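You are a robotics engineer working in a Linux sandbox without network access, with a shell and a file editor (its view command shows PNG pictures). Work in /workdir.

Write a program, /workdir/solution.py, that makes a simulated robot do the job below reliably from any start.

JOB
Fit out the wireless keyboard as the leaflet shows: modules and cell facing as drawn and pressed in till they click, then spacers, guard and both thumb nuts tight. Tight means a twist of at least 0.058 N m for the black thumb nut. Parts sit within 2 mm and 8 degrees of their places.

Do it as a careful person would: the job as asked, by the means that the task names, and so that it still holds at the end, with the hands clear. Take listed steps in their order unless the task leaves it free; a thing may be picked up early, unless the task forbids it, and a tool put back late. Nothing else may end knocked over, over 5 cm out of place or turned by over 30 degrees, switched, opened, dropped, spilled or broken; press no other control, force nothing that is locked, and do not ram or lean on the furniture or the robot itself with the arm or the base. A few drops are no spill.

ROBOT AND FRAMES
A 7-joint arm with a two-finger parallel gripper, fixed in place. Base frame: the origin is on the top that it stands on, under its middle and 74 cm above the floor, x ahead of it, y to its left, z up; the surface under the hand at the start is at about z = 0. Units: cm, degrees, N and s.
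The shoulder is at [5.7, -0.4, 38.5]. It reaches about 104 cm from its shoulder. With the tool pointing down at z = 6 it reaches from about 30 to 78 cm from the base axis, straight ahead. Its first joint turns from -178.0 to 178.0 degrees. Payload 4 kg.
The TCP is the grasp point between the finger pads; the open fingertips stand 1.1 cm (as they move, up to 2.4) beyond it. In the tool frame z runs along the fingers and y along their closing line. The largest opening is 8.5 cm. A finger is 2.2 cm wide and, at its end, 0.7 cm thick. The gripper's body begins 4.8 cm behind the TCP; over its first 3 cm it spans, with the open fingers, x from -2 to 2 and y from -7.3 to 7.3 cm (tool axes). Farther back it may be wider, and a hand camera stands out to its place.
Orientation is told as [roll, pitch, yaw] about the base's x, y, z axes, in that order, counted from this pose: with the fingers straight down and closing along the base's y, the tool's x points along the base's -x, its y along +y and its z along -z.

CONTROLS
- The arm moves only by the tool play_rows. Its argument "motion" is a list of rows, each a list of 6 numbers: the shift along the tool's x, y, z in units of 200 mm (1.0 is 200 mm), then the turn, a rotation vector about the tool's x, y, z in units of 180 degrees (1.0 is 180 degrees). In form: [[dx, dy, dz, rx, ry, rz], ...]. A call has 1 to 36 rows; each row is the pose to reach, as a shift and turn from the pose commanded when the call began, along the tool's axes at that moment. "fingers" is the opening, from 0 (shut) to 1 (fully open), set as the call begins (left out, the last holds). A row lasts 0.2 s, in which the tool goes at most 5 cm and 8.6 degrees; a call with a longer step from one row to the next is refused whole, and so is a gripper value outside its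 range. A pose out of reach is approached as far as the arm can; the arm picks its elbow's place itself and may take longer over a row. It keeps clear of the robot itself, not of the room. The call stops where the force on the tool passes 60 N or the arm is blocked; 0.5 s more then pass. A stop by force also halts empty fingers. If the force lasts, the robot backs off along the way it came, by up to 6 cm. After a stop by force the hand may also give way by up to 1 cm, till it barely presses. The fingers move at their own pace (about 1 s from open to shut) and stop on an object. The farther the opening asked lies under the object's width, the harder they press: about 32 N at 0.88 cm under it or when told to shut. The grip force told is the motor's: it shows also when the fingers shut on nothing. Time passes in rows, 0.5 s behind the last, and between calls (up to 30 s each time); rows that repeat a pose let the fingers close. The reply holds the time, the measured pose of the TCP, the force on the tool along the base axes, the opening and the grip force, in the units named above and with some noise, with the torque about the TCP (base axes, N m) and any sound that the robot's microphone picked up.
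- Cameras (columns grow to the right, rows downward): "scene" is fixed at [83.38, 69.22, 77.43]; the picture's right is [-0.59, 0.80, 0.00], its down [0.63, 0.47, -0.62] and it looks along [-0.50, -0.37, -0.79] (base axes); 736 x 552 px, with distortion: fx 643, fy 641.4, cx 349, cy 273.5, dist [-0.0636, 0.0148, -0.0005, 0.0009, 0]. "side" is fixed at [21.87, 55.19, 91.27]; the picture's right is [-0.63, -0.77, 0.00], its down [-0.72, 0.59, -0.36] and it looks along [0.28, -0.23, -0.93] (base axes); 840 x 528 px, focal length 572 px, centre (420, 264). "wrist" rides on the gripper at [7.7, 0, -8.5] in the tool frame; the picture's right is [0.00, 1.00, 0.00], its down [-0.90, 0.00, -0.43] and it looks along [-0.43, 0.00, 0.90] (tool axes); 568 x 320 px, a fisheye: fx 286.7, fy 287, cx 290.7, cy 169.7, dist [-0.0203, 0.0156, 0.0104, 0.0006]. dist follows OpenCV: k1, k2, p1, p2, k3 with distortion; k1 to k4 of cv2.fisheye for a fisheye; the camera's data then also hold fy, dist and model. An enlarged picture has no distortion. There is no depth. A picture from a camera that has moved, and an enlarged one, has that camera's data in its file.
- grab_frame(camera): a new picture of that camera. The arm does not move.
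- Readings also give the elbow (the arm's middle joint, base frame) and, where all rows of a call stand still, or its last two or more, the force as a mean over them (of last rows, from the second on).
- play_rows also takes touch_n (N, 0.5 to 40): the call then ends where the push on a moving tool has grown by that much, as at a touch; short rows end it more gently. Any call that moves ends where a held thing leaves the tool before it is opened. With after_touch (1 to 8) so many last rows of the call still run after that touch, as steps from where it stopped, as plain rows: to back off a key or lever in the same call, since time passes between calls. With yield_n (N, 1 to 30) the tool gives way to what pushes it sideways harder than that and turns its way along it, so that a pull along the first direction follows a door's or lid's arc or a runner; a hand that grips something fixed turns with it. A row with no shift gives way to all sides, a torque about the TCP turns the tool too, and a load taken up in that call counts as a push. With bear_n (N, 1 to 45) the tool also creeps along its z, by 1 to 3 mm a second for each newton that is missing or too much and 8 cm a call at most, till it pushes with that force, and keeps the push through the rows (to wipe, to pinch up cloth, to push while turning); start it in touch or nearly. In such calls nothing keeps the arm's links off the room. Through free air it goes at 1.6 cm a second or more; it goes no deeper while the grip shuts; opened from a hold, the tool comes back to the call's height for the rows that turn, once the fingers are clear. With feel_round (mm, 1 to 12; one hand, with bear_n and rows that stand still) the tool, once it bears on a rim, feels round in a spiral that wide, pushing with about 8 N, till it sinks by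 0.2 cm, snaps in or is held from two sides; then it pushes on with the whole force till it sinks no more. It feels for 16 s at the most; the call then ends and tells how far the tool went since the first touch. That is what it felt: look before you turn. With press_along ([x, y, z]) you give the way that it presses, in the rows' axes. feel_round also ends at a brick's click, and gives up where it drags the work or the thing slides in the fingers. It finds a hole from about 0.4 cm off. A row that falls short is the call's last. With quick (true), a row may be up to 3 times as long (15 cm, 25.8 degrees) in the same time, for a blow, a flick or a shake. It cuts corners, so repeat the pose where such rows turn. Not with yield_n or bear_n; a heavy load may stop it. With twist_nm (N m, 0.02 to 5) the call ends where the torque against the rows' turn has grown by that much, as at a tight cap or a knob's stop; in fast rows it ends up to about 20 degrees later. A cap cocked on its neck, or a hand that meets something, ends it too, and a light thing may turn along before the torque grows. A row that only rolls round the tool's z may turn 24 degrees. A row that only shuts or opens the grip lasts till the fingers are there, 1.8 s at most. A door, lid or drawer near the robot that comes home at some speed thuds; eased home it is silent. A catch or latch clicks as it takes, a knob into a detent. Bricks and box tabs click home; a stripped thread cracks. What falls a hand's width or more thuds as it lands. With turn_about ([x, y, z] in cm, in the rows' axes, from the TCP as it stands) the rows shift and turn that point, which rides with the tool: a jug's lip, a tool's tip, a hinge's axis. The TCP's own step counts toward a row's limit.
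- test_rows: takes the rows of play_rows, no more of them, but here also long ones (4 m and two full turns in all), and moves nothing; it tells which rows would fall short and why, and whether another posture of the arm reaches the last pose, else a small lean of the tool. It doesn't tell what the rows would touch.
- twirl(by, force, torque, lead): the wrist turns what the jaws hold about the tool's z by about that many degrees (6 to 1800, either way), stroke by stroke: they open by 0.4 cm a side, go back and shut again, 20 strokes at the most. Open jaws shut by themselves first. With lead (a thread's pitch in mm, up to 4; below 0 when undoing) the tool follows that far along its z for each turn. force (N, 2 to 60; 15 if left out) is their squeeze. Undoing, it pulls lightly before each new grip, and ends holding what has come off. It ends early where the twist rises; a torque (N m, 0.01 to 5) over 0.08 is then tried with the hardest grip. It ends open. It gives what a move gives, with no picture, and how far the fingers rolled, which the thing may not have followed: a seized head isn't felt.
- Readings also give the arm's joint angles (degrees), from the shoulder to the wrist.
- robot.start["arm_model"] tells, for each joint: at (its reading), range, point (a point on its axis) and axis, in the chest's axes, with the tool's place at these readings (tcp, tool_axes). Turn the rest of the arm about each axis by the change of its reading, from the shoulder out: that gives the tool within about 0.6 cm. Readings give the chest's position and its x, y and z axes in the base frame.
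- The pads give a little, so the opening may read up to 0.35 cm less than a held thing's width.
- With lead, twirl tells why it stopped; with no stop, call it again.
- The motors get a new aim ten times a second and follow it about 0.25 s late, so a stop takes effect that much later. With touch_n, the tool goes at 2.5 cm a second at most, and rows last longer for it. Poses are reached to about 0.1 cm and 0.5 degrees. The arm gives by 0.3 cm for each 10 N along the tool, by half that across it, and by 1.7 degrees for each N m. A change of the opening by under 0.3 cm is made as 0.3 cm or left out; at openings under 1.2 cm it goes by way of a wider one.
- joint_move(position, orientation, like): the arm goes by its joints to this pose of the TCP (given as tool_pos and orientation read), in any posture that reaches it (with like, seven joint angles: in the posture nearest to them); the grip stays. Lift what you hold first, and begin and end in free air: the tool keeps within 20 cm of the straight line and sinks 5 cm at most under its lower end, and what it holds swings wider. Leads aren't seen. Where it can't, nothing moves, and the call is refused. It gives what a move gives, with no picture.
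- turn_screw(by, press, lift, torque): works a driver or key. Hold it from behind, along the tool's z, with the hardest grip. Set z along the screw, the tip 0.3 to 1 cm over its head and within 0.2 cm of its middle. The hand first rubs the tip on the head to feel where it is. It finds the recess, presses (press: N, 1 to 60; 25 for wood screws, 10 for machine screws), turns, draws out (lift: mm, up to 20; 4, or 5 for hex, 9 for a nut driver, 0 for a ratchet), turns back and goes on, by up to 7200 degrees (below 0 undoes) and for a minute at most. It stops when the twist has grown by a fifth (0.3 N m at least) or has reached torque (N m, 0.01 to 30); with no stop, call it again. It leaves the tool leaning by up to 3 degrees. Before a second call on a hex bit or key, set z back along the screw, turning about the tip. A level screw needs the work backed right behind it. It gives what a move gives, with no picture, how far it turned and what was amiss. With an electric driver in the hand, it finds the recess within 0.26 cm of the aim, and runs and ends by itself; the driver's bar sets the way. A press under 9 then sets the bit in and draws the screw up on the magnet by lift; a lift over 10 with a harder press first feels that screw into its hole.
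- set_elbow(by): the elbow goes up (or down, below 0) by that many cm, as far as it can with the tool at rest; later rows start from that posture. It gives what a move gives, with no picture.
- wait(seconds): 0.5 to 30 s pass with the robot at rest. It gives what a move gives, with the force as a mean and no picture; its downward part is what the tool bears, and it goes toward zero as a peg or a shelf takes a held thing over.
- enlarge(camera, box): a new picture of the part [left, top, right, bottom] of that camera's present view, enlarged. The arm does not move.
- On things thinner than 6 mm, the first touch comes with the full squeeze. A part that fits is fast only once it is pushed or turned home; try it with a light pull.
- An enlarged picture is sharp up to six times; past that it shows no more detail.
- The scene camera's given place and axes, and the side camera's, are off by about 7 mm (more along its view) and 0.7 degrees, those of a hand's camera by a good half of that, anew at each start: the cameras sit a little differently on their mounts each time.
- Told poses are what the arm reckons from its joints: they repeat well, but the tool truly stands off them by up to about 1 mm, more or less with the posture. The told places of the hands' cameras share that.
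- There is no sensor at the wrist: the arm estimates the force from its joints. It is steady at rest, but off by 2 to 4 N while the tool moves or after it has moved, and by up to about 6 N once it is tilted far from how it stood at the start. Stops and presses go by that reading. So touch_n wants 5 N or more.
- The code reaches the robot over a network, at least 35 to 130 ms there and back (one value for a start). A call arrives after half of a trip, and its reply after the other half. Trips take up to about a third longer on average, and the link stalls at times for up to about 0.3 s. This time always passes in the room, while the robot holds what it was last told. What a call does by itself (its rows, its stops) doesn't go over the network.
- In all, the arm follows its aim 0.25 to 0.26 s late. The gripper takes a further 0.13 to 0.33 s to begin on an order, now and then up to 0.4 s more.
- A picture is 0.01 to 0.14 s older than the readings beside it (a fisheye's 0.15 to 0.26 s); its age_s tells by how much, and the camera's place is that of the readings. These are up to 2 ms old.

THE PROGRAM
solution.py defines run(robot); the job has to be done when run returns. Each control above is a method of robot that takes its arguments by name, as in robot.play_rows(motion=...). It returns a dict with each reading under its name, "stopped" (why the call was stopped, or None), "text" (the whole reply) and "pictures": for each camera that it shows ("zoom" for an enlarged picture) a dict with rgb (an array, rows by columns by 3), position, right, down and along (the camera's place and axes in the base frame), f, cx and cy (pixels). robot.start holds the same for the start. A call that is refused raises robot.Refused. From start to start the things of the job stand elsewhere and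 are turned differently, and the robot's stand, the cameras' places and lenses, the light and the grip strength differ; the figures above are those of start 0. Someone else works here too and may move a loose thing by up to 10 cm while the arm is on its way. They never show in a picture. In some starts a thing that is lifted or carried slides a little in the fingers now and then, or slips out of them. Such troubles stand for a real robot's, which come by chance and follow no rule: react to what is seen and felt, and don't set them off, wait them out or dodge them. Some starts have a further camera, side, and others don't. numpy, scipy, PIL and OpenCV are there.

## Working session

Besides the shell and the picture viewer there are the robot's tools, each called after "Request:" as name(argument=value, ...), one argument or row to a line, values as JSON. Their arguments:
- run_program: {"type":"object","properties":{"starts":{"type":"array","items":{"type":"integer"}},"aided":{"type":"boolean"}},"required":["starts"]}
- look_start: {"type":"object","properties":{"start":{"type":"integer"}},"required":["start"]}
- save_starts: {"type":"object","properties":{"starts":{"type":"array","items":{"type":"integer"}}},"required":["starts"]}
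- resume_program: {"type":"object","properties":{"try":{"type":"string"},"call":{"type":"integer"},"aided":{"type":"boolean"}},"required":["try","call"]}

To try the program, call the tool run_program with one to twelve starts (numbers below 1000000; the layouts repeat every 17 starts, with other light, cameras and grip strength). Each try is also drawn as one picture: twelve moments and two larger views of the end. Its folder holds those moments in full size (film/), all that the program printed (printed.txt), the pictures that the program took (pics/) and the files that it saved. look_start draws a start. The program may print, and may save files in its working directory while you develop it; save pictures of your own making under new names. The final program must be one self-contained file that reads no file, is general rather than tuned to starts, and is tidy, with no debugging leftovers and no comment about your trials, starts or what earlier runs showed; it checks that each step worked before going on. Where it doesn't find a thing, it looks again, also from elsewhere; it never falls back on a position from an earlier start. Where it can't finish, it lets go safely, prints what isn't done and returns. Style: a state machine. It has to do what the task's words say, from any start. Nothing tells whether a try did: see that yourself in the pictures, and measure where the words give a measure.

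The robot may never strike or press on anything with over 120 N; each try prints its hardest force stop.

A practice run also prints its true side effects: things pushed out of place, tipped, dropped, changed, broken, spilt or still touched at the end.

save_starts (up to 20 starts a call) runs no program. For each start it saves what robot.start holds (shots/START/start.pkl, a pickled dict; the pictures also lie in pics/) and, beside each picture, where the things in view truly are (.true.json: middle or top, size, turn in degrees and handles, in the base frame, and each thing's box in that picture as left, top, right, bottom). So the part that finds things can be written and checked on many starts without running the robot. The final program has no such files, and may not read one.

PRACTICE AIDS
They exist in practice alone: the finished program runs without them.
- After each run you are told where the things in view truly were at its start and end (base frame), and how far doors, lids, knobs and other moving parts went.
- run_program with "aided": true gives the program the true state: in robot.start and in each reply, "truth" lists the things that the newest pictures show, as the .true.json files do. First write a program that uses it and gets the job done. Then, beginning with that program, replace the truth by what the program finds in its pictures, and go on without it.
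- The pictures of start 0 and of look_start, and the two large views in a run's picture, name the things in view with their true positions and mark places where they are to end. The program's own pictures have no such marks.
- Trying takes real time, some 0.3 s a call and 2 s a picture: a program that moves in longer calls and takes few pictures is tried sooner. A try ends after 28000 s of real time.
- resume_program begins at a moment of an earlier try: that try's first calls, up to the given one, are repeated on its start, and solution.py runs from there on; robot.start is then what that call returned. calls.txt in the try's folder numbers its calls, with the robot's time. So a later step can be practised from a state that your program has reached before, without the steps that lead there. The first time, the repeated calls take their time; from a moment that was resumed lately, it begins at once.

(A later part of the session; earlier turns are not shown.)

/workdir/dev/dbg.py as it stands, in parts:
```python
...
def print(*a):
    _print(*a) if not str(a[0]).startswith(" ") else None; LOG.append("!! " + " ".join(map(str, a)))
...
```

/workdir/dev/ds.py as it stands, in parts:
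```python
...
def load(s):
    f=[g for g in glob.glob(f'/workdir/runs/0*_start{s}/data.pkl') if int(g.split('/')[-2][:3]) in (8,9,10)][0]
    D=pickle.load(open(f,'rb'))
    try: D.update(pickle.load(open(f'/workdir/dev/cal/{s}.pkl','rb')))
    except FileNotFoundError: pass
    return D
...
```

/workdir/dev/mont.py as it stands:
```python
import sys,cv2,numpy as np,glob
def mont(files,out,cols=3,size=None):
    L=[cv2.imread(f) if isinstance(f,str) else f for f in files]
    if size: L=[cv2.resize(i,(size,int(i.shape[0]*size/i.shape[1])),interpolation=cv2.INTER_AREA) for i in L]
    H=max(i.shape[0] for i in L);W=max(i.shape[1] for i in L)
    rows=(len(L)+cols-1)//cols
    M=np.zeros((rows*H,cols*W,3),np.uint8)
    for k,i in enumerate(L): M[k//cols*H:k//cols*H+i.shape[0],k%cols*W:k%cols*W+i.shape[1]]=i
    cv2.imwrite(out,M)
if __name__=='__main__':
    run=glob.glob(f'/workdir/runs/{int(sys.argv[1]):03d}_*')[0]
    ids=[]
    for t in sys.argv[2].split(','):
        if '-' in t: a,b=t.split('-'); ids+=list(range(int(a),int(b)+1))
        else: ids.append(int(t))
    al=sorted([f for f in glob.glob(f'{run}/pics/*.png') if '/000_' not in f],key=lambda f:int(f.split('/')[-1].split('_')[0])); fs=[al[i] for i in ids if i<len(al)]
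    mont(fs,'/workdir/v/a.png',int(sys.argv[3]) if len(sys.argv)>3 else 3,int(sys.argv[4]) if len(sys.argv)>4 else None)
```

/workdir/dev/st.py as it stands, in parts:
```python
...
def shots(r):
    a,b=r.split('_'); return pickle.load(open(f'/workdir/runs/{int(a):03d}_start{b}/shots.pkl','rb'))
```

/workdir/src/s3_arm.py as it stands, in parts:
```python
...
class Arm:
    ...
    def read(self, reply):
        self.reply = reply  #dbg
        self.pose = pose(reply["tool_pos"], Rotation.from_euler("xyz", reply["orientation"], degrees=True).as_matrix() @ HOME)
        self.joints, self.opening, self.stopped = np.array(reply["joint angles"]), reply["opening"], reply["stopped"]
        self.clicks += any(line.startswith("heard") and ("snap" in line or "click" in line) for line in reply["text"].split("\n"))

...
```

```bash
cd /workdir && cat src/s1_models.py src/s3_arm.py
```

```text
# ---------------------------------------------------------------- the things

COLOURS = dict(white=(200, 200, 200), black=(35, 35, 38), hole=(5, 5, 5), blue=(30, 50, 130), red=(150, 40, 35),
               purple=(80, 35, 110), gold=(170, 135, 65), steel=(120, 120, 120), unseen=(170, 170, 160))

# Each paint's shades, from the dullest to the one under glare.
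SHADES = dict(blue=[(12, 22, 60), (25, 42, 105), (70, 80, 145), (165, 168, 200)],
              red=[(70, 12, 14), (140, 30, 34), (160, 85, 92), (215, 175, 185)],
              purple=[(45, 18, 70), (90, 45, 130), (130, 100, 160), (185, 165, 205)],
              green=[(8, 42, 18), (28, 95, 48), (60, 160, 95), (85, 170, 115)],
              gold=[(22, 35, 10), (55, 65, 22), (100, 75, 22), (185, 135, 45), (235, 210, 110)],
              black=[(8, 18, 14), (12, 12, 12), (30, 30, 33), (65, 65, 72)],
              steel=[(85, 85, 85), (140, 140, 145), (245, 245, 255)],
              glass=[(50, 62, 65), (160, 190, 197)],
              hole=[(0, 0, 0), (12, 7, 3)])

TELLTALES = dict(blue=dict(blue=1), red=dict(red=1), purple=dict(purple=1, black=0.3, gold=0.3), cell=dict(green=1, red=1),
                 spacer=dict(gold=1), nut=dict(black=1), guard=dict(glass=1))

# The kit's frame lies on the table under the middle of the green board: x to the right, y toward the leaflet.
BOARD_TOP, DECK, ROW, RAILS, RAIL_TOP = 1.0, 2.2, -0.65, 8.5, 1.7
SOCKET_TOP, STUD_TOP, STUDS, HOLDER = DECK + 0.7, DECK + 2.89, (-9.4, 9.4), -5.8
SIDES = ("left", "right")
SOCKETS = dict(blue=(-1.6, 1.052, 1.675, 0.762, 12), red=(2.3, 0.921, 0.914, 0.635, 6), purple=(6.0, 0.67, 1.294, 0.381, 9))


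def keyboard_solids():
    solids = [("white", box(span(10.2), (-5.0, 2.17), (DECK - 0.01, DECK))),
              ("unseen", box(span(9.65), (-10.4, -4.65), (DECK, DECK + 1.65)))]
    for paint, (x, half_x, half_y, *_) in SOCKETS.items():
        solids += [(paint, box(span(half_x + 0.257, x), span(half_y + 0.257, ROW), (DECK, DECK + 0.003))),
                   ("black", box(span(half_x, x), span(half_y, ROW), (DECK, SOCKET_TOP)))]
    for x in STUDS:
        solids += [("gold", rod(0.553, (DECK, DECK + 0.003), 24, (x, ROW))),
                   ("steel", np.vstack([rod(0.198, (DECK, STUD_TOP - 0.19), 16, (x, ROW)), ring(0.08, STUD_TOP, 16, (x, ROW))]))]
    solids.append(("black", box(span(0.941, HOLDER), span(2.843, ROW), (DECK, DECK + 0.163))))
    for paint, side in (("red", 1), ("black", -1)):
        solids.append((paint, box(span(0.589, HOLDER), span(0.137, ROW + side * 2.708), (DECK, DECK + 1.378))))
        solids += [("steel", box(span(0.084, HOLDER + x), span(0.3, ROW + side * 1.8), (DECK, DECK + 1.08))) for x in (-0.841, 0.841)]
    return solids


def fixture_solids():
    """The keyboard's nest, and the foam blocks, pegs, rails and pins that the parts came on."""
    wood = [box(span(11.1), (-11.5, 3.0), (0, DECK - 0.2))]
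    wood += [box(span(0.2, x), span(0.3, y), (0, 1.65)) for x in span(0.93, -17.5) for y in span(1.8, -4)]
    wood += [box(span(0.3, x), span(2.2, RAILS), (0, RAIL_TOP)) for x in span(6.4)]
    wood += [rod(0.17, (0, 2.0), 8, (x, y)) for x in (17, 23) for y in (4.5, -4)]
    foam = [box(span(half_x, x), span(half_y, y), (0, 1.7))
            for x, y, half_x, half_y in ((-23.5, 5.5, 1.05, 1.7), (-17.5, 5.5, 0.92, 0.95), (-23.5, -4, 0.67, 1.3))]
    return [("gold", points) for points in wood] + [("black", points) for points in foam]


def leaflet_solids():
    """A leaning sheet on a prop, printed with a frame of panels; its origin lies under the middle of its foot."""
    face = pose([0, 0, 0.3], turn(X * 60))
    panels = [box(x, y, (0, 0.01)) for x in ((-20.1, 0), (0, 20.1)) for y in ((1.0, 9.75), (9.75, 18.45), (18.45, 27.25))]
    return [("paper", carry(face, points)) for points in panels + [box(span(21), (0.15, 30.3), (-0.4, 0))]] \
        + [("unseen", [(x, y, z) for x in span(20.9) for y, z in ((0.6, 0), (15.4, 26), (19.5, 0))])]


KEYBOARD = Shape(keyboard_solids(), 0.15)
BOARD = Shape([("mat", box(span(29), span(11.5), (0, BOARD_TOP)))], 50)
FIXTURES = Shape(fixture_solids(), 5)
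LEAFLET = Shape(leaflet_solids(), 0.5)
STAND = Shape([("unseen", box((-9, 15), (-12, 23), (0, 10.3))), ("unseen", rod(6, (0, 30), 8, (6, 0))),
               ("unseen", rod(5, (0, 90), 8, (-3, 17)))], 50)
SURROUNDINGS = Shape([("unseen", box(x, y, (0, top))) for x, y, top in (
    ((-130, 80), (52, 70), 150), ((64, 80), (-90, 70), 150), ((-130, -54), (-24, 70), 8), ((-130, -68), (15, 70), 36))], 500)
OBSTACLE = Shape([("unseen", rod(1.5, (0, 3), 8))], 50)
LEAFLET_ZONE = Shape([("unseen", [(x, y, z) for x in (-34, 34) for y, z in ((12, 0), (26, 27), (40, 27), (40, 0))])], 50)


def module_solids(paint, half_x, half_y, fittings, pads=True):
    """A module's frame lies in the middle of its board; its marked end is toward y."""
    row, count = SOCKETS[paint][3:]
    solids = [(paint, box(span(half_x), span(half_y), span(0.08)))]
    solids += [(finish, box(span(half), y, (0.08, top))) for finish, half, y, top in fittings]
    for x in (-row, row):
        solids.append(("black", box(span(0.125, x), span(0.127 * count), (-0.33, -0.08))))
        for y in (np.arange(count) - (count - 1) / 2) * 0.254:
            solids.append(("gold", box(span(0.034, x), span(0.034, y), (-0.88, -0.33))))
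            solids += [("gold", rod(0.097, (0.08, 0.082), 12, (x, y)))] * pads
    return solids


def lying(points):
    return points[:, [0, 2, 1]]


SHAPES = dict(
    blue=Shape(module_solids("blue", 0.9, 1.65, [("steel", 0.41, (1.04, 1.7), 0.4), ("black", 0.35, (-0.6, 0.1), 0.175)])),
    red=Shape(module_solids("red", 0.8, 1.4, [("steel", 0.485, (-1.18, 0.28), 0.3)])),
    purple=Shape(module_solids("purple", 0.7, 1.9, [("black", 0.6, (-1.8, 1.2), 0.295), ("gold", 0.45, (1.2, 1.91), 0.195)], False)),
    cell=Shape([("green", lying(rod(0.705, (-2.33, 1.25)))), ("red", lying(rod(0.705, (1.25, 2.34)))),
                ("steel", lying(rod(0.7, (-2.48, -2.33)))), ("steel", lying(rod(0.27, (2.34, 2.48))))]),
    spacer=Shape([("gold", rod(0.6, span(1.0), 6)), ("hole", rod(0.22, span(1.002), 6))]),
    nut=Shape([("black", np.vstack([rod(0.79, (-0.28, 0.34)), rod(0.73, (-0.35, 0.42)), ring(0.44, -0.45)])), ("black", rod(0.44, (-0.88, -0.45))),
               ("hole", rod(0.21, (-0.882, 0.422)))]))
SHAPES["guard"] = Shape([("glass", np.vstack([rod(0.5, span(0.15), 16, (x, y)) for x in span(9.7) for y in span(2.2)]))]
                        + [("glass", rod(0.22, span(0.15), 16, (x, 0))) for x in STUDS], 0.12)

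# In a search, a knob with ten sides stands for the nut: its upright edges answer to the lines of the knurling.
LOOKS = dict(SHAPES, nut=Shape([("black", rod(0.81, (-0.32, 0.38), 10)), ("black", rod(0.44, (-0.88, -0.32))), ("hole", rod(0.21, (-0.882, 0.382)))]))
MARKS = dict(dict.fromkeys(SOCKETS, [1.5 * Y, -1.5 * Y, X]), cell=[2 * Y, -2 * Y], spacer=[Z, -Z], nut=[Z, -Z], guard=[X, Y])

# The grips from straight above with which a part can be seated: the pads' offsets along it, and their depths below its origin.
SEATING_GRIPS = dict(dict.fromkeys(SOCKETS, ((0, -0.3, 0.3, -0.6, 0.6), (0.5, 0.4))), cell=((0, -0.25, 0.25), (0.45, 0.3)),
                     spacer=((0, -0.4, 0.4), (0.4, 0.1, -0.2)), nut=((0,), (0.5, 0.3)), guard=((1.4, 2.5, 3.6, 4.7), (0.4, 0.25, 0.17)))

# ---------------------------------------------------------------- the arm

HOME = np.diag([-1.0, 1.0, -1.0])
FULL_OPENING, EMPTY = 8.5, 0.25
PAD_WIDTH, PAD_THICKNESS, PAD_LENGTH = 2.2, 0.72, 3.75


def tip_depth(opening):
    """How far the fingertips stand beyond the TCP."""
    return np.sqrt(5.71 ** 2 - (opening / 2 - 0.53) ** 2) - 3.285


def finger_boxes(opening):
    """The pads, their backs and the links, as spans along the tool's axes."""
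    tip, y = tip_depth(opening), opening / 2
    one = [(span(PAD_WIDTH / 2), (y, y + PAD_THICKNESS), (tip - PAD_LENGTH, tip)),
           (span(0.75), (y + PAD_THICKNESS, y + 1.35), (tip - PAD_LENGTH, tip - 0.55)),
           (span(1.9), (y, y + 1.6), (tip - 7.0, tip - PAD_LENGTH)),
           (span(1.4), (y + 1.6, y + 3.4), (tip - 7.0, tip - PAD_LENGTH))]
    return one + [(x, (-b, -a), z) for x, (a, b), z in one]


HAND_BODY = np.vstack([skin(span(2.0), span(7.5), (-9.6, -4.7), 1.5), rod(3.9, np.arange(-27, -9, 2.0), 12),
                       skin((-5.5, -3.0), span(2.2), (-12.4, -8.2), 1.5), skin((6.3, 9.8), span(1.5), (-11.7, -8.1), 1.2),
                       skin((3.3, 7.8), span(5.0), (-17.2, -13.8), 2.0), rod(5.5, (-29, -32, -35), 12)])


@functools.lru_cache(None)
def finger_points(opening):
    return np.vstack([skin(*spans, 0.3 if k % 4 < 2 else 1.0) for k, spans in enumerate(finger_boxes(opening))])


class Kinematics:
    def __init__(self, start):
        model, chest = start["arm_model"], pose(start["chest position"], np.array(start["chest axes"]).T)
        self.at, (self.low, self.high) = np.array(model["at"]), np.array(model["range"]).T
        self.points, self.axes = carry(chest, model["point"]), unit(np.array(model["axis"]) @ chest[:3, :3].T)
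        self.tool = chest @ pose(model["tcp"], np.array(model["tool_axes"]).T)
        self.wrist = carry(inverse(self.tool), self.points[5])
        self.shoulder = self.points[1]
        self.upper, self.fore = norm(self.points[3] - self.points[1]), norm(self.points[5] - self.points[3])

    def forward(self, q):
        """The tool's pose, and a point on each joint's axis with its direction."""
        T, points, axes = np.eye(4), [], []
        for point, axis, change in zip(self.points, self.axes, q - self.at):
            points.append(T[:3, :3] @ point + T[:3, 3])
            axes.append(T[:3, :3] @ axis)
            R = turn(axis * change)
            T = T @ pose(point - R @ point, R)
        return T @ self.tool, np.array(points), np.array(axes)

    def stretch(self, T):
        """The share of the arm's length that this pose takes up."""
        return norm(carry(T, self.wrist) - self.shoulder) / (self.upper + self.fore)

    def postures(self, T, swings=(0, 20, -20, 45, -45)):
        """Joint angles for the pose, with the elbow up or swung aside by the third joint."""
        wrist = carry(T, self.wrist)
        out = wrist - self.shoulder
        cosine = (out @ out - self.upper ** 2 - self.fore ** 2) / (2 * self.upper * self.fore)
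        if not -0.8 < cosine < 0.95:
            return
        bend = np.degrees(np.arccos(cosine))
        lean = angle(out, Z) - heading([self.upper + self.fore * cosine, self.fore * np.sqrt(1 - cosine ** 2)])
        for swing in swings:
            q = np.array([heading(out), lean, swing, bend, 0, 0, 0])
            for _ in range(12):
                straight, points, axes = self.forward(q)
                if norm(wrist - points[5]) < 0.1:
                    break
                J = np.radians(np.cross(axes, points[5] - points))[[0, 1, 3]].T
                q[[0, 1, 3]] += np.clip(np.linalg.lstsq(J, wrist - points[5], rcond=None)[0], -25, 25)
            else:
                continue
            frame = np.array([np.cross(axes[5], axes[4]), axes[5], axes[4]])
            M = frame @ T[:3, :3] @ straight[:3, :3].T @ frame.T
            first, middle = heading(M[:2, 2]), angle(M[:, 2], Z)
            last = heading((turn(-Y * middle) @ turn(-Z * first) @ M)[:, 0])
            for ends in ([first, middle, last], [first + 180, -middle, last + 180]):
                angles = wrap(np.r_[q[:4], ends])
                if self.slack(angles) > 3:
                    yield angles

    def nearest(self, T, q):
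        """The joint angles for the pose that lie nearest to q, or None."""
        for _ in range(40):
            S, points, axes = self.forward(q)
            error = gap(S, T)
            if norm(error[:3]) < 0.1 and norm(error[3:]) < 0.3:
                return q
            J = np.hstack([np.radians(np.cross(axes, S[:3, 3] - points)), axes]).T
            freedom = np.clip(np.minimum(q - self.low, self.high - q) / 20, 0.05, 1) * J
            step = freedom.T @ np.linalg.solve(freedom @ J.T + 1e-3 * np.eye(6), error)
            q = np.clip(q + step * min(1, 8 / np.abs(step).max()), self.low + 1, self.high - 1)
        return None

    def slack(self, q):
        return np.minimum(q - self.low, self.high - q).min()

    def links(self, q):
        """The tool's pose, and points along the middle of the upper arm, the forearm and the wrist."""
        T, points, _ = self.forward(q)
        chain = points[[1, 3, 5, 6]]
        return T, np.vstack([np.linspace(a, b, 8) for a, b in zip(chain, chain[1:])])


class Arm:
    """The robot's controls in terms of poses, with its newest readings."""

    def __init__(self, robot):
        self.robot, self.clicks, self.still = robot, 0, True
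        self.read(robot.start)

    def read(self, reply):
        self.reply = reply  #dbg
        self.pose = pose(reply["tool_pos"], Rotation.from_euler("xyz", reply["orientation"], degrees=True).as_matrix() @ HOME)
        self.joints, self.opening, self.stopped = np.array(reply["joint angles"]), reply["opening"], reply["stopped"]
        self.clicks += any(line.startswith("heard") and ("snap" in line or "click" in line) for line in reply["text"].split("\n"))

    def call(self, control, **arguments):
        try:
            self.read(getattr(self.robot, control)(**arguments))
        except self.robot.Refused as refusal:
            raise Refusal(f"{control} was refused: {refusal}")
        self.still = control == "wait"
        if "heard" in self.reply["text"]: print("   ", [l for l in self.reply["text"].split("\n") if "heard" in l])  #dbg

    def motion(self, poses):
        """The rows that lead through the poses; their turns count on past a half turn."""
        rows, spin = [], np.zeros(3)
        for T in poses:
            step = gap(np.eye(4), inverse(self.pose) @ T)
            spin = min((step[3:], step[3:] - 360 * unit(step[3:])), key=lambda option: norm(option - spin))
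            rows.append(np.r_[step[:3] / 20, spin / 180].tolist())
        return rows

    def reaches(self, poses):
        """Whether the arm could go through the poses from its present posture."""
        try:
            reply = self.robot.test_rows(motion=self.motion(poses))
            if reply.get("would fall short") or not hasattr(self, "shown"): self.shown = note("test", len(poses), reply["text"][:150])  #dbg
            return not reply.get("would fall short")
        except self.robot.Refused:
            return False

    def play(self, poses, **options):
        self.call("play_rows", motion=self.motion(poses), **options)

    def line(self, T, pace):
        """Poses on the straight way to T, at most pace apart."""
        step = gap(self.pose, T)
        count = int(np.clip(np.ceil(max(norm(step[:3]) / pace, norm(step[3:]) / 5)), 1, 35))
        return [nudged(self.pose, step[:3] * share, step[3:] * share) for share in np.arange(1, count + 1) / count] + [T]

    def trace(self, poses):
        for first in range(0, len(poses), 24):
            self.play(poses[first:first + 24])
            if self.stopped:
                raise Setback(self.stopped)
        if norm(gap(self.pose, poses[-1]) * [1, 1, 1, 0.2, 0.2, 0.2]) > 0.8:
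            raise Setback("the hand did not arrive")

    def glide(self, T, pace=1.0):
        self.trace(self.line(T, pace))

    def settle(self, T):
        """Small moves that take up what is left between the hand and the pose."""
        for _ in range(3):
            step = gap(self.pose, T)
            if norm(step[:3]) > 0.06 or norm(step[3:]) > 0.6:
                self.glide(T, 0.3)

    def feel(self, rise, pace, force=6.5):
        """Moves down, or up, and tells whether something was met on the way."""
        self.play(self.line(nudged(self.pose, Z * rise), pace), touch_n=force)
        return bool(self.stopped)

    def bear(self, force, **options):
        self.play([self.pose] * 4, bear_n=force, **options)

    def swing(self, T, q):
        """Goes to the pose by the joints; tells whether the robot took the order."""
        orientation = Rotation.from_matrix(T[:3, :3] @ HOME).as_euler("xyz", degrees=True)
        try:
            self.call("joint_move", position=T[:3, 3].tolist(), orientation=orientation.tolist(), like=q.tolist())
        except Refusal as refusal:  #dbg
            print("   ", str(refusal)[:300])  #dbg
            return False  #dbg
        except Refusal:
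            return False
        if self.stopped or norm(gap(self.pose, T)[:3]) > 1:
            raise Setback(self.stopped or "the hand did not arrive")
        return True

    def fingers(self, opening):
        self.play([self.pose] * 3, fingers=float(np.clip(opening / FULL_OPENING, 0, 1)))

    def rest(self):
        if not self.still:
            self.call("wait", seconds=0.5)
```

```bash
cd /workdir && cat src/s5_eyes.py && cat dev/pics.py dev/off.py dev/resume.py dev/dsum.py
```

```text
# ---------------------------------------------------------------- looking

class Eyes:
    """Aims the cameras, and learns how they truly sit on their mounts."""

    def __init__(self, arm, pilot, room):
        self.arm, self.pilot, self.room = arm, pilot, room
        self.lenses = arm.robot.start["pictures"]
        self.corrections = {camera: np.eye(4) for camera in self.lenses}
        self.white = np.ones(3)
        self.mount = inverse(arm.pose) @ View(self.lenses["wrist"], np.eye(4)).told

    def enlarge(self, camera, corners):
        try:
            picture = self.arm.robot.enlarge(camera=camera, box=[int(round(c)) for c in corners])["pictures"]["zoom"]
        except self.arm.robot.Refused as refusal:
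            raise Setback(f"no picture: {refusal}")
        return View(picture, self.corrections[camera], self.white)

    def overview(self, camera):
        return self.enlarge(camera, (0, 0, *self.lenses[camera]["rgb"].shape[1::-1]))

    def snap(self, point, radius):
        """A picture from the hand of what lies within radius of the point."""
        self.arm.rest()
        lens = self.lenses["wrist"]
        size = np.array(lens["rgb"].shape[1::-1])
        local = carry(inverse(self.arm.pose @ self.mount @ self.corrections["wrist"]), point)
        middle = unit(local[:2]) * np.radians(angle(local, Z)) * lens["f"] + [lens["cx"], lens["cy"]]
        half = np.clip(lens["f"] * np.arctan(radius / norm(local)), 47, size.min() / 2)
        middle = np.clip(middle, half, size - half)
        view = self.enlarge("wrist", np.r_[middle - half, middle + half])
        view.told = self.arm.pose @ self.mount
        view.pose = view.told @ self.corrections["wrist"]
        fingers = Shape([("black", box(*spans)) for spans in finger_boxes(self.arm.opening)], 10)
        view.masks = [(fingers, self.arm.pose)]
        return view

    def stance(self, point, R, distance, up=0.0, aside=0.0):
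        """The hand's pose from which the point appears that many degrees off the picture's middle."""
        sight = self.mount[:3, :3] @ turn([up, aside, 0]) @ Z
        return pose(point - R @ (self.mount[:3, 3] + sight * distance), R)

    def vantages(self, point, radius, distance, slope, unlike, apart):
        """The handiest poses, with their postures, that show the point from a side unlike that of the views given."""
        hand, options, best = self.pilot.hand(), [], []
        offsets = list(itertools.product((4, 15), (0, -18, 18))) if radius < 0.3 * distance else [(4, 0)]
        for azimuth, pitch, (up, aside) in itertools.product(range(0, 360, 20), (-15, 0, 15, 30, 50), offsets):
            T = self.stance(point, hand_axes(azimuth, pitch), distance, up, aside)
            back = carry(T, self.mount[:3, 3]) - point
            if slope[0] <= angle(back, Z) <= slope[1] and 0.38 < self.pilot.kinematics.stretch(T) < 0.98 \
                    and all(abs(wrap(heading(back) - heading(view.eye - point))) >= apart for view in unlike):
                step = gap(self.arm.pose, T)
                options.append((norm(step[3:]) + 2 * norm(step[:3]) + abs(pitch), T, point + back))
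        for _, T, eye in sorted(options, key=lambda option: option[0]):
            if len(best) < 6 and self.room.in_sight(eye, point[None]) and self.room.clearance(carry(T, hand)) > 2:
                q = self.pilot.posture(T, self.arm.joints)
                if q is not None:
                    best.append((np.abs(q - self.arm.joints).max() + abs(q[2]), T, q))
        return [option[1:] for option in sorted(best, key=lambda option: option[0])[::3]]

    def look(self, point, radius, distance=19.0, sides=2):
        """Pictures of what lies round the point from several sides, as far as the arm can get there."""
        views = []
        for slope, apart, farther in [((26, 46), 65, 1)] * sides + [((15, 55), 35, 1), ((10, 60), 25, 1.4)]:
            if len(views) < sides and any(self.pilot.gets_to(*place) for place in
                                          self.vantages(point, radius, distance * farther, slope, views, apart)):
                views.append(self.snap(point, radius))
        return views

    def find_board(self, cameras):
        """The kit's rough pose, from the first of these cameras that shows it."""
        for camera in cameras:
            score, kit = match_board(self.overview(camera))
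            note(f"board {camera} score {score:.2f}", kit[:3, 3], heading(kit[:3, 0]))  #dbg
            if score > 0.55:
                return kit
        raise Setback("no camera shows the kit board")

    def find_leaflet(self, kit):
        foot = carry(kit, [0, 19, 5])
        for distance, pitch, azimuth in itertools.product((45, 40, 35), (-22, -12), (-90, -110, -70)):
            T = self.stance(foot, hand_axes(heading(kit[:3, 0]) + azimuth, pitch), distance)
            q = self.pilot.posture(T, self.arm.joints)
            if q is not None and self.room.clearance(carry(T, self.pilot.hand())) > 2 and self.pilot.gets_to(T, q):
                views = [self.snap(foot, 40)]
                guesses = sweep_level(LEAFLET, kit @ pose([0, 17, 0]), views, (15, 6), range(-15, 16))
                fit = firmest(LEAFLET, guesses, views, (6, 4, 3, 2), (1, 1, 0.02, 0.02, 0.02, 2))
                note(f"leaflet support {fit.support:.2f}", distance, pitch, azimuth)  #dbg
                if fit.support > 0.5:
                    return fit.pose
        raise Setback("the leaflet was not made out")

    def calibrate(self, kit):
        """Views the keyboard from several sides; that gives both its pose and the hand camera's true mount."""
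        yaw, sightings = heading(kit[:3, 0]), []
        stances = [(-90, 0, 30)] + [(azimuth, pitch, 21) for azimuth, pitch in
                                    ((-90, -22), (-30, 0), (30, 0), (90, 0), (150, 0), (180, -20), (-150, 0), (-90, 45))]
        while stances:
            middle = carry(kit, [0, ROW, DECK])
            poses = [self.stance(middle, hand_axes(yaw + azimuth, pitch), distance, 6) for azimuth, pitch, distance in stances]
            postures = [self.pilot.posture(T, self.arm.joints) for T in poses]
            k = int(np.argmin([np.inf if q is None else abs(q - self.arm.joints).max() for q in postures])) if sightings else 0
            stances.pop(k)
            if postures[k] is None or self.room.clearance(carry(poses[k], self.pilot.hand())) < 2:
                continue
            self.pilot.travel(poses[k], postures[k])
            view = self.snap(middle, 8.5 if sightings else 15)
            rough, alike = slide_onto(KEYBOARD, kit, view, 2 if sightings else 7)
            fit = Fit(KEYBOARD, rough, [view], (10, 8, 6, 4, 3, 2), (1, 1, 1, 2, 2, 4))
            if alike > 0.4 and fit.support > 0.4:
                kit = kit if sightings else level(fit.pose, 0)
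                sightings.append((view, fit))
        if len(sightings) < 5:
            raise Setback("the keyboard was not made out from enough sides")
        kit, views = self.solve_mount(sightings, kit), [view for view, _ in sightings]
        for reaches in ((10, 8, 6, 4, 3, 2), (5, 3, 2)):
            for view in views:
                view.pose = view.told @ self.corrections["wrist"]
            fits = [Fit(KEYBOARD, kit, [view], reaches, (0.3, 0.3, 0.3, 1, 1, 1)) for view in views]
            best = max(fit.support for fit in fits)
            kit = self.solve_mount([(view, fit) for view, fit in zip(views, fits) if fit.support > 0.85 * best], kit)
        deck = carry(kit, box(np.linspace(-8, 8, 33), (-3.9, -3.6, 1.6), [DECK]))
        colours = np.vstack([view.sample(view.project(deck)[None])[0] for view in views])
        self.white = self.white * np.median(colours / colours[:, 1:2], axis=0)
        return kit

    def solve_mount(self, sightings, kit):
        play = np.diag(np.square([0.03, 0.03, 0.03, 0.06, 0.06, 0.06]))
        weights = [np.linalg.cholesky(np.linalg.inv(np.linalg.inv(fit.certainty) + play)).T for _, fit in sightings]

        def unpack(x):
            return pose(x[:3], turn(x[3:6])), nudged(kit, x[6:9], Z * x[9])

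        def errors(x):
            correction, true_kit = unpack(x)
            return np.concatenate([W @ gap(view.told @ correction @ inverse(view.pose) @ fit.pose, true_kit)
                                   for W, (view, fit) in zip(weights, sightings)] + [x[:6] / 0.5, [unpack(x)[1][2, 3] / 0.1]])

        solved = least_squares(errors, np.zeros(10), loss="soft_l1")
        self.corrections["wrist"], kit = unpack(solved.x)
        return kit

"""python dev/pics.py RUN_START ids [cols] [size]: montage of the debug pictures"""
import sys,pickle,glob,cv2,numpy as np
sys.path.insert(0,'/workdir/dev')
from mont import mont
def ids(s):
    out=[]
    for t in s.split(','):
        if '-' in t: a,b=t.split('-'); out+=list(range(int(a),int(b)+1))
        else: out.append(int(t))
    return out
if __name__=='__main__':
    L=[]
    specs=[a for a in sys.argv[1:] if ':' in a]; rest=[int(a) for a in sys.argv[1:] if ':' not in a]
    for spec in specs:
        r,i=spec.split(':'); a,b=r.split('_')
        S=pickle.load(open(f'/workdir/runs/{int(a):03d}_start{b}/shots.pkl','rb'))
        for k in ids(i):
            im=cv2.imdecode(S[k]['pic']['rgb'],1)[:,:,::-1].copy(); cv2.putText(im,f'{r}:{k}',(5,25),0,0.9,(0,255,255),2); L.append(im)
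    mont(L,'/workdir/v/a.png',rest[0] if rest else 4,rest[1] if len(rest)>1 else 400)
"""offline: rebuild a Job from a saved state (no robot)"""
import sys,pickle,os
os.environ['OMP_NUM_THREADS']='1'; os.environ['OPENBLAS_NUM_THREADS']='1'
sys.path.insert(0,'/workdir/dev')
import glob
src=''.join(open(f).read() for f in sorted(glob.glob('/workdir/src/s*.py')))+open('/workdir/dev/dbg.py').read()
exec(compile(src,'sol','exec'))
from st import states,shots
class Fake:
    class Refused(Exception): pass
    def __init__(s,start): s.start=start
    def test_rows(s,**k): return dict(text='')
def job_at(r,i):
    start,K=states(r); S=K[i]
    for c in start["pictures"].values(): c["rgb"]=np.zeros(c["rgb"],np.uint8)
    job=Job(Fake(start)); JOB[0]=job
    vars(job).update(S["plain"]); job.todo=STEPS[len(STEPS)-S["todo"]:]; job.pilot.hub=S["hub"]; job.arm.read(S["reply"])
    job.eyes.corrections,job.eyes.white,job.eyes.mount=S["eyes"]; job.room.things.update({n:(NAMED[k],T) for n,(k,T) in S["things"].items()})
    job.hold(job.held,job.width); return job
def view_at(r,k,job):
    s=shots(r)[k]; p=dict(s['pic']); p['rgb']=cv2.imdecode(p['rgb'],1)
    v=View(p,job.eyes.corrections[s['cam']],job.eyes.white)
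    v.masks=[(Shape([("black",box(*sp)) for sp in finger_boxes(s['opening'])],10),s['tool'])]
    return v,s
def drawn(v,shape,T,col=(0,255,0),im=None):
    im=np.clip(v.image[:,:,::-1],0,255).astype(np.uint8).copy() if im is None else im
    for p in outline(shape,T,v)[1]: cv2.circle(im,tuple(int(x) for x in p),2,col,-1)
    return im
def flush():
    _print('\n'.join(LOG)); LOG.clear()
print=_print
import sys,pickle,glob,subprocess
run=glob.glob(f'/workdir/runs/{sys.argv[1]}*')[0]; start,K=pickle.load(open(run+'/states.pkl','rb')); k=K[int(sys.argv[2])]
subprocess.run(['sh','/workdir/dev/mk.sh'])
open('/workdir/solution.py','a').write(f'RESUME = ({start!r}, {k!r}'+(f', {sys.argv[3]}' if len(sys.argv)>3 else '')+')\n')
S=pickle.loads(k); print(run.split('/')[-1],'call',S['call'],S['state'])
import sys,glob,re
for d in sorted(glob.glob(f'/workdir/runs/{int(sys.argv[1]):03d}_*')):
    try: s=open(d+'/log.txt').read()
    except: print(d,'no log'); continue
    print('##',d.split('/')[-1],s.strip().split('\n')[-1],'snaps',s.count('heard: snap'),'FAULT'*('FAULT' in s))
    for part in re.split(r'(?=   == \[\d+\] call \d+ begin_step)',s)[1:]:
        m=re.match(r'   == \[(\d+)\] call \d+ begin_step (.*) t=',part)
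        bad=[l[3:70] for l in part.split('\n') if l.startswith('!! ') and 'test drop' not in l and 'heard' not in l and 'fitted out' not in l]
        picks=len(re.findall(r'\d+ pick ',part)); drop=re.search(r'DROP.*(\[.*?\])',part)
        if len(bad)>1 or picks>5: print(f'   [{m[1]}] {m[2]} picks {picks} drop {drop and drop[1]}:', '; '.join(f'{bad.count(b)}x {b}' for b in dict.fromkeys(bad)))
```

```bash
cd /workdir && ls runs/063_start2 && cat runs/063_start2/printed.txt | cut -c1-170 | sed -n 1,200p | grep -n -i "cell\|DROP" | head -40
```

```text
calls.txt
film
film.png
log.txt
pics
printed.txt
shots.pkl
solution.py
states.pkl
trace.txt
2:bring: test drop
3:bring: test drop
4:bring: test drop
6:bring: test drop
7:bring: test drop
8:bring: test drop
9:bring: test drop
10:bring: test drop
```

```bash
cd /workdir && ls runs/063_start2/film; python - <<'E'
import cv2,glob,numpy as np,pickle,sys,re
sys.path.insert(0,'dev')
from mont import mont
L=[]
for s in (2,3,4,6,9,10,11):
    log=open(f'runs/063_start{s}/log.txt').read()
    S=pickle.load(open(f'runs/063_start{s}/shots.pkl','rb'))
    # picture when the left spacer is checked
    m=[l for l in log.split('\n') if 'check cell' in l or 'end_step cell' in l]
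    print(s,m,len(S))
E
grep -n "check cell" -A6 runs/063_start2/log.txt | cut -c1-200
```

```text
00_0s.png
01_69s.png
02_113s.png
03_196s.png
04_310s.png
05_486s.png
06_674s.png
07_925s.png
08_1146s.png
09_1428s.png
10_1717s.png
11_2082s.png
2 ['   == [61] call 467 check cell t=815 (pic 95)', '   == [62] call 469 end_step cell t=816'] 194
3 ['   == [80] call 677 check cell t=1313 (pic 138)', '   == [81] call 679 end_step cell t=1314'] 206
4 ['   == [67] call 529 check cell t=940 (pic 109)', '   == [68] call 531 end_step cell t=941'] 175
6 ['   == [66] call 580 check cell t=1040 (pic 130)', '   == [67] call 582 end_step cell t=1042'] 213
9 ['   == [79] call 697 check cell t=1318 (pic 142)', '   == [80] call 699 end_step cell t=1319'] 241
10 ['   == [80] call 659 check cell t=1259 (pic 134)', '   == [81] call 661 end_step cell t=1260'] 199
11 ['   == [75] call 595 check cell t=1077 (pic 117)', '   == [76] call 597 end_step cell t=1078'] 186
193:   == [61] call 467 check cell t=815 (pic 95)
194-   stands support 0.65 [-0.    0.04  0.   -0.45 -0.35 -0.02]
195-   == [62] call 469 end_step cell t=816
196-   == [63] call 469 begin_step left spacer t=816
197-   == [64] call 469 pick left spacer t=816
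198-   grasp width 1.2 open 2.3 lean 30 work 1.0 cost 2.02 (pic 96)
199-   hover support 0.92 [-0.   -0.05 -0.   -0.1  -0.04  0.07]
```

```bash
cd /workdir && python dev/pics.py 63_2:95 63_3:138 63_4:109 63_6:130 63_9:142 63_10:134 63_11:117 4 380
```

```text
(no output)
```

View /workdir/v/a.png

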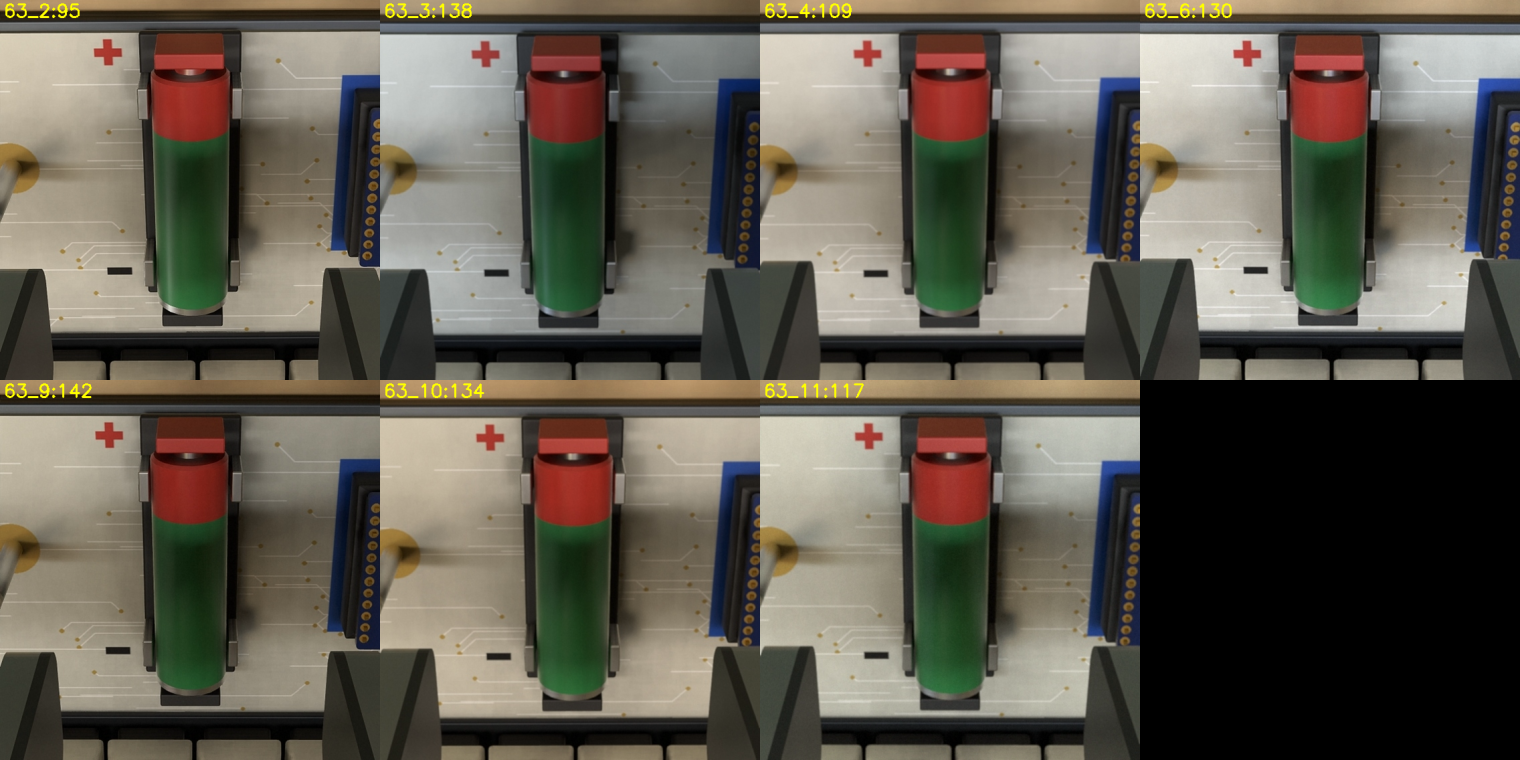

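```bash
cd /workdir && grep -n "DROP blue" -B3 -A48 runs/063_start0/log.txt | cut -c1-190
```

```text
31-   shut 1.8 31.3 (pic 39)
32-   held support 0.90 [-0.01  0.02 -0.02 -0.34 -0.09  0.32]
33-   == [8] call 139 bring blue module t=263
34:   DROP blue module [ 0.33 -0.52  8.8 ]
35-!! bring: test drop
36-   == [9] call 144 recover blue module t=275
37-   == [10] call 148 locate blue module t=281 (pic 40) (pic 41)
38-   examine blue module: credit 3.69 support 0.83 tilt 0 yaw -179 [44.68 33.78  3.11] 2
39-   == [11] call 154 pick blue module t=289
40-   grasp width 3.3 open 4.4 lean 0 work 1.0 cost 1.13 (pic 42)
41-   hover support 0.79 [ 0.   -0.02  0.01 -0.03  0.24  0.03]
42-   shut 3.41 31.9 (pic 43)
43-   held support 0.73 [-0.03 -0.08 -0.06 -0.17 -2.02  0.74]
44-   == [12] call 168 lay_down blue module t=318
45-   lay work 1.0 then 0.02 lean 2 [13.5   6.    1.88] 1 (pic 44)
46-   held support 0.90 [-0.01  0.    0.03 -0.51 -0.35 -0.11]
47-   touched 0.11
48-   == [13] call 176 locate blue module t=335 (pic 45) (pic 46)
49-   examine blue module: credit 5.37 support 0.91 tilt 0 yaw -150 [31.83 27.27  1.93] 1
50-   == [14] call 182 pick blue module t=340
51-   grasp width 1.8 open 2.9 lean 0 work 0.0 cost 0.02 (pic 47)
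52-   hover support 0.96 [-0.    0.02  0.02  0.01 -0.09  0.  ]
53-   shut 1.8 31.8 (pic 48)
54-   held support 0.88 [-0.    0.02 -0.01 -0.29 -0.03  0.03]
55-   == [15] call 194 bring blue module t=365
56-   == [16] call 196 line_up blue module t=369 (pic 49)
57-   held support 0.83 [ 0.01  0.   -0.01  0.06 -0.01  0.03] (pic 50)
58-   held support 0.81 [ 0.01  0.   -0.01  0.01  0.05  0.01] (pic 51)
59-   keyboard support 0.21 [-0.26 -0.27  0.  ] [-0.26 -0.27  0.    0.   -0.   -0.05]
60-   == [17] call 206 set_down blue module t=382
61-   touch True landing 0.43 [-0.05 -0.01  1.03  0.05 -0.01  0.22]
62-!! set_down: the blue module did not go into its place
63-   == [18] call 207 recover blue module t=384
64-   == [19] call 209 lay_down blue module t=388
65-   lay work 1.0 then 0.02 lean 0 [13.5   6.    1.88] 1 (pic 52)
66-   held support 0.37 [-0.15 -0.05  0.01  0.12 -0.54  0.13]
67-   == [20] call 217 locate blue module t=403 (pic 53) (pic 54)
68-   examine blue module: credit 5.15 support 0.87 tilt 0 yaw 180 [31.6  27.29  1.92] 1
69-   == [21] call 223 pick blue module t=409
70-   grasp width 1.8 open 2.9 lean 0 work 0.0 cost 0.05 (pic 55)
71-   hover support 0.97 [ 0.    0.01  0.02 -0.08  0.01 -0.07]
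72-   shut 1.8 31.8 (pic 56)
73-   held support 0.83 [ 0.    0.01 -0.04 -0.24 -0.2   0.13]
74-   == [22] call 233 bring blue module t=428
75-   == [23] call 235 line_up blue module t=432 (pic 57)
76-   held support 0.82 [ 0.01 -0.   -0.01  0.05  0.19  0.  ] (pic 58)
77-   held support 0.81 [ 0.    0.   -0.01 -0.04  0.03 -0.01] (pic 59)
78-   keyboard support 0.21 [-0.24 -0.28 -0.  ] [-0.24 -0.28 -0.   -0.   -0.   -0.04]
79-   == [24] call 245 set_down blue module t=445
80-   touch True landing 0.43 [-0.04 -0.03  0.97  0.09 -0.26  0.09]
81-!! set_down: the blue module did not go into its place
82-   == [25] call 246 recover blue module t=447
```

```bash
cd /workdir && python dev/pics.py 63_0:40,41,42,43,44,51 3 500; grep -n "^ *1[5-6][0-9]" runs/063_start0/trace.txt | cut -c1-260 | head -20
```

```text
119:150 t=285.3 wait 0  {'seconds': 0.5} -> [46.36, 32.19, 12.71] [0.3, -14.9, 80.1] F[0.9, -1.2, -0.7] M[0.18, 0.19, 0.03] o=2.49  
120:152 t=287.6 joint_move 0  {} -> [50.66, 38.51, 13.87] [0.1, -14.9, 120.1] F[0.6, -0.7, -0.7] M[0.11, 0.17, -0.03] o=2.49  
121:153 t=288.7 wait 0  {'seconds': 0.5} -> [50.65, 38.49, 13.89] [0.1, -14.9, 120.0] F[0.6, -0.7, -0.7] M[0.1, 0.18, -0.01] o=2.49  
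123:155 t=299.8 play_rows 3 [0. 0. 0. 0. 0. 0.] {'fingers': 0.52} -> [50.65, 38.49, 13.88] [0.1, -14.9, 120.0] F[0.6, -0.7, -0.7] M[0.12, 0.15, -0.01] o=4.4  
124:156 t=302.7 joint_move 0  {} -> [44.74, 33.78, 8.37] [-0.2, -0.1, -179.2] F[0.5, -1.3, -0.7] M[0.29, 0.05, 0.05] o=4.4  
125:157 t=303.8 wait 0  {'seconds': 0.5} -> [44.74, 33.79, 8.35] [-0.2, -0.1, -179.2] F[0.6, -1.3, -0.7] M[0.3, 0.06, 0.05] o=4.4  
126:159 t=305.4 play_rows 2 [-0.05  0.03 -0.04 -0.23 -0.14 -0.29] {} -> [44.65, 33.73, 8.39] [0.2, 0.2, -178.7] F[0.7, -0.9, -0.6] M[0.2, 0.06, 0.13] o=4.4  
127:160 t=309.0 play_rows 15 [-0.01 -0.01  3.35  0.    0.    0.  ] {'touch_n': 6.5} -> [44.64, 33.74, 5.05] [0.4, -0.2, -178.7] F[1.2, -0.1, -1.4] M[0.08, 0.22, 0.02] o=4.4  
128:161 t=310.0 play_rows 2 [ 0.06 -0.02  0.16  0.37 -0.04  0.21] {} -> [44.67, 33.75, 4.97] [-0.3, 0.0, -178.7] F[1.1, -0.3, -1.5] M[0.15, 0.24, -0.02] o=4.4  
129:162 t=311.0 play_rows 2 [ 0.02 -0.01  0.08 -0.33 -0.24  0.22] {} -> [44.71, 33.79, 4.81] [0.0, -0.4, -179.2] F[0.7, 0.1, -1.4] M[0.06, 0.2, 0.09] o=4.4  
130:163 t=311.9 play_rows 2 [-0.02  0.03 -0.08 -0.03  0.16 -0.29] {} -> [44.69, 33.79, 4.95] [0.4, -0.1, -178.7] F[1.3, 0.6, -1.1] M[-0.05, 0.21, -0.01] o=4.4  
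131:164 t=312.9 play_rows 2 [ 0.    0.03  0.06  0.37 -0.14  0.21] {} -> [44.7, 33.75, 4.82] [0.0, -0.4, -178.7] F[1.2, -0.1, -0.4] M[0.12, 0.13, -0.05] o=4.4  
132:165 t=314.7 play_rows 3 [0. 0. 0. 0. 0. 0.] {'fingers': 0.0} -> [44.66, 33.8, 4.85] [-0.2, -0.4, -179.0] F[-0.3, 3.2, 0.0] M[-0.37, 0.14, -0.07] o=3.41  
133:166 t=316.5 play_rows 6 [-0.02 -0.01 -3.5   0.    0.    0.  ] {} -> [44.46, 33.61, 7.8] [0.3, -0.8, -179.5] F[-1.3, 2.4, -9.6] M[-0.17, 0.02, -0.32] o=3.41  
134:167 t=317.6 wait 0  {'seconds': 0.5} -> [44.47, 33.61, 7.8] [0.3, -0.8, -179.5] F[-1.1, 2.4, -9.6] M[-0.14, 0.02, -0.35] o=3.41  
```

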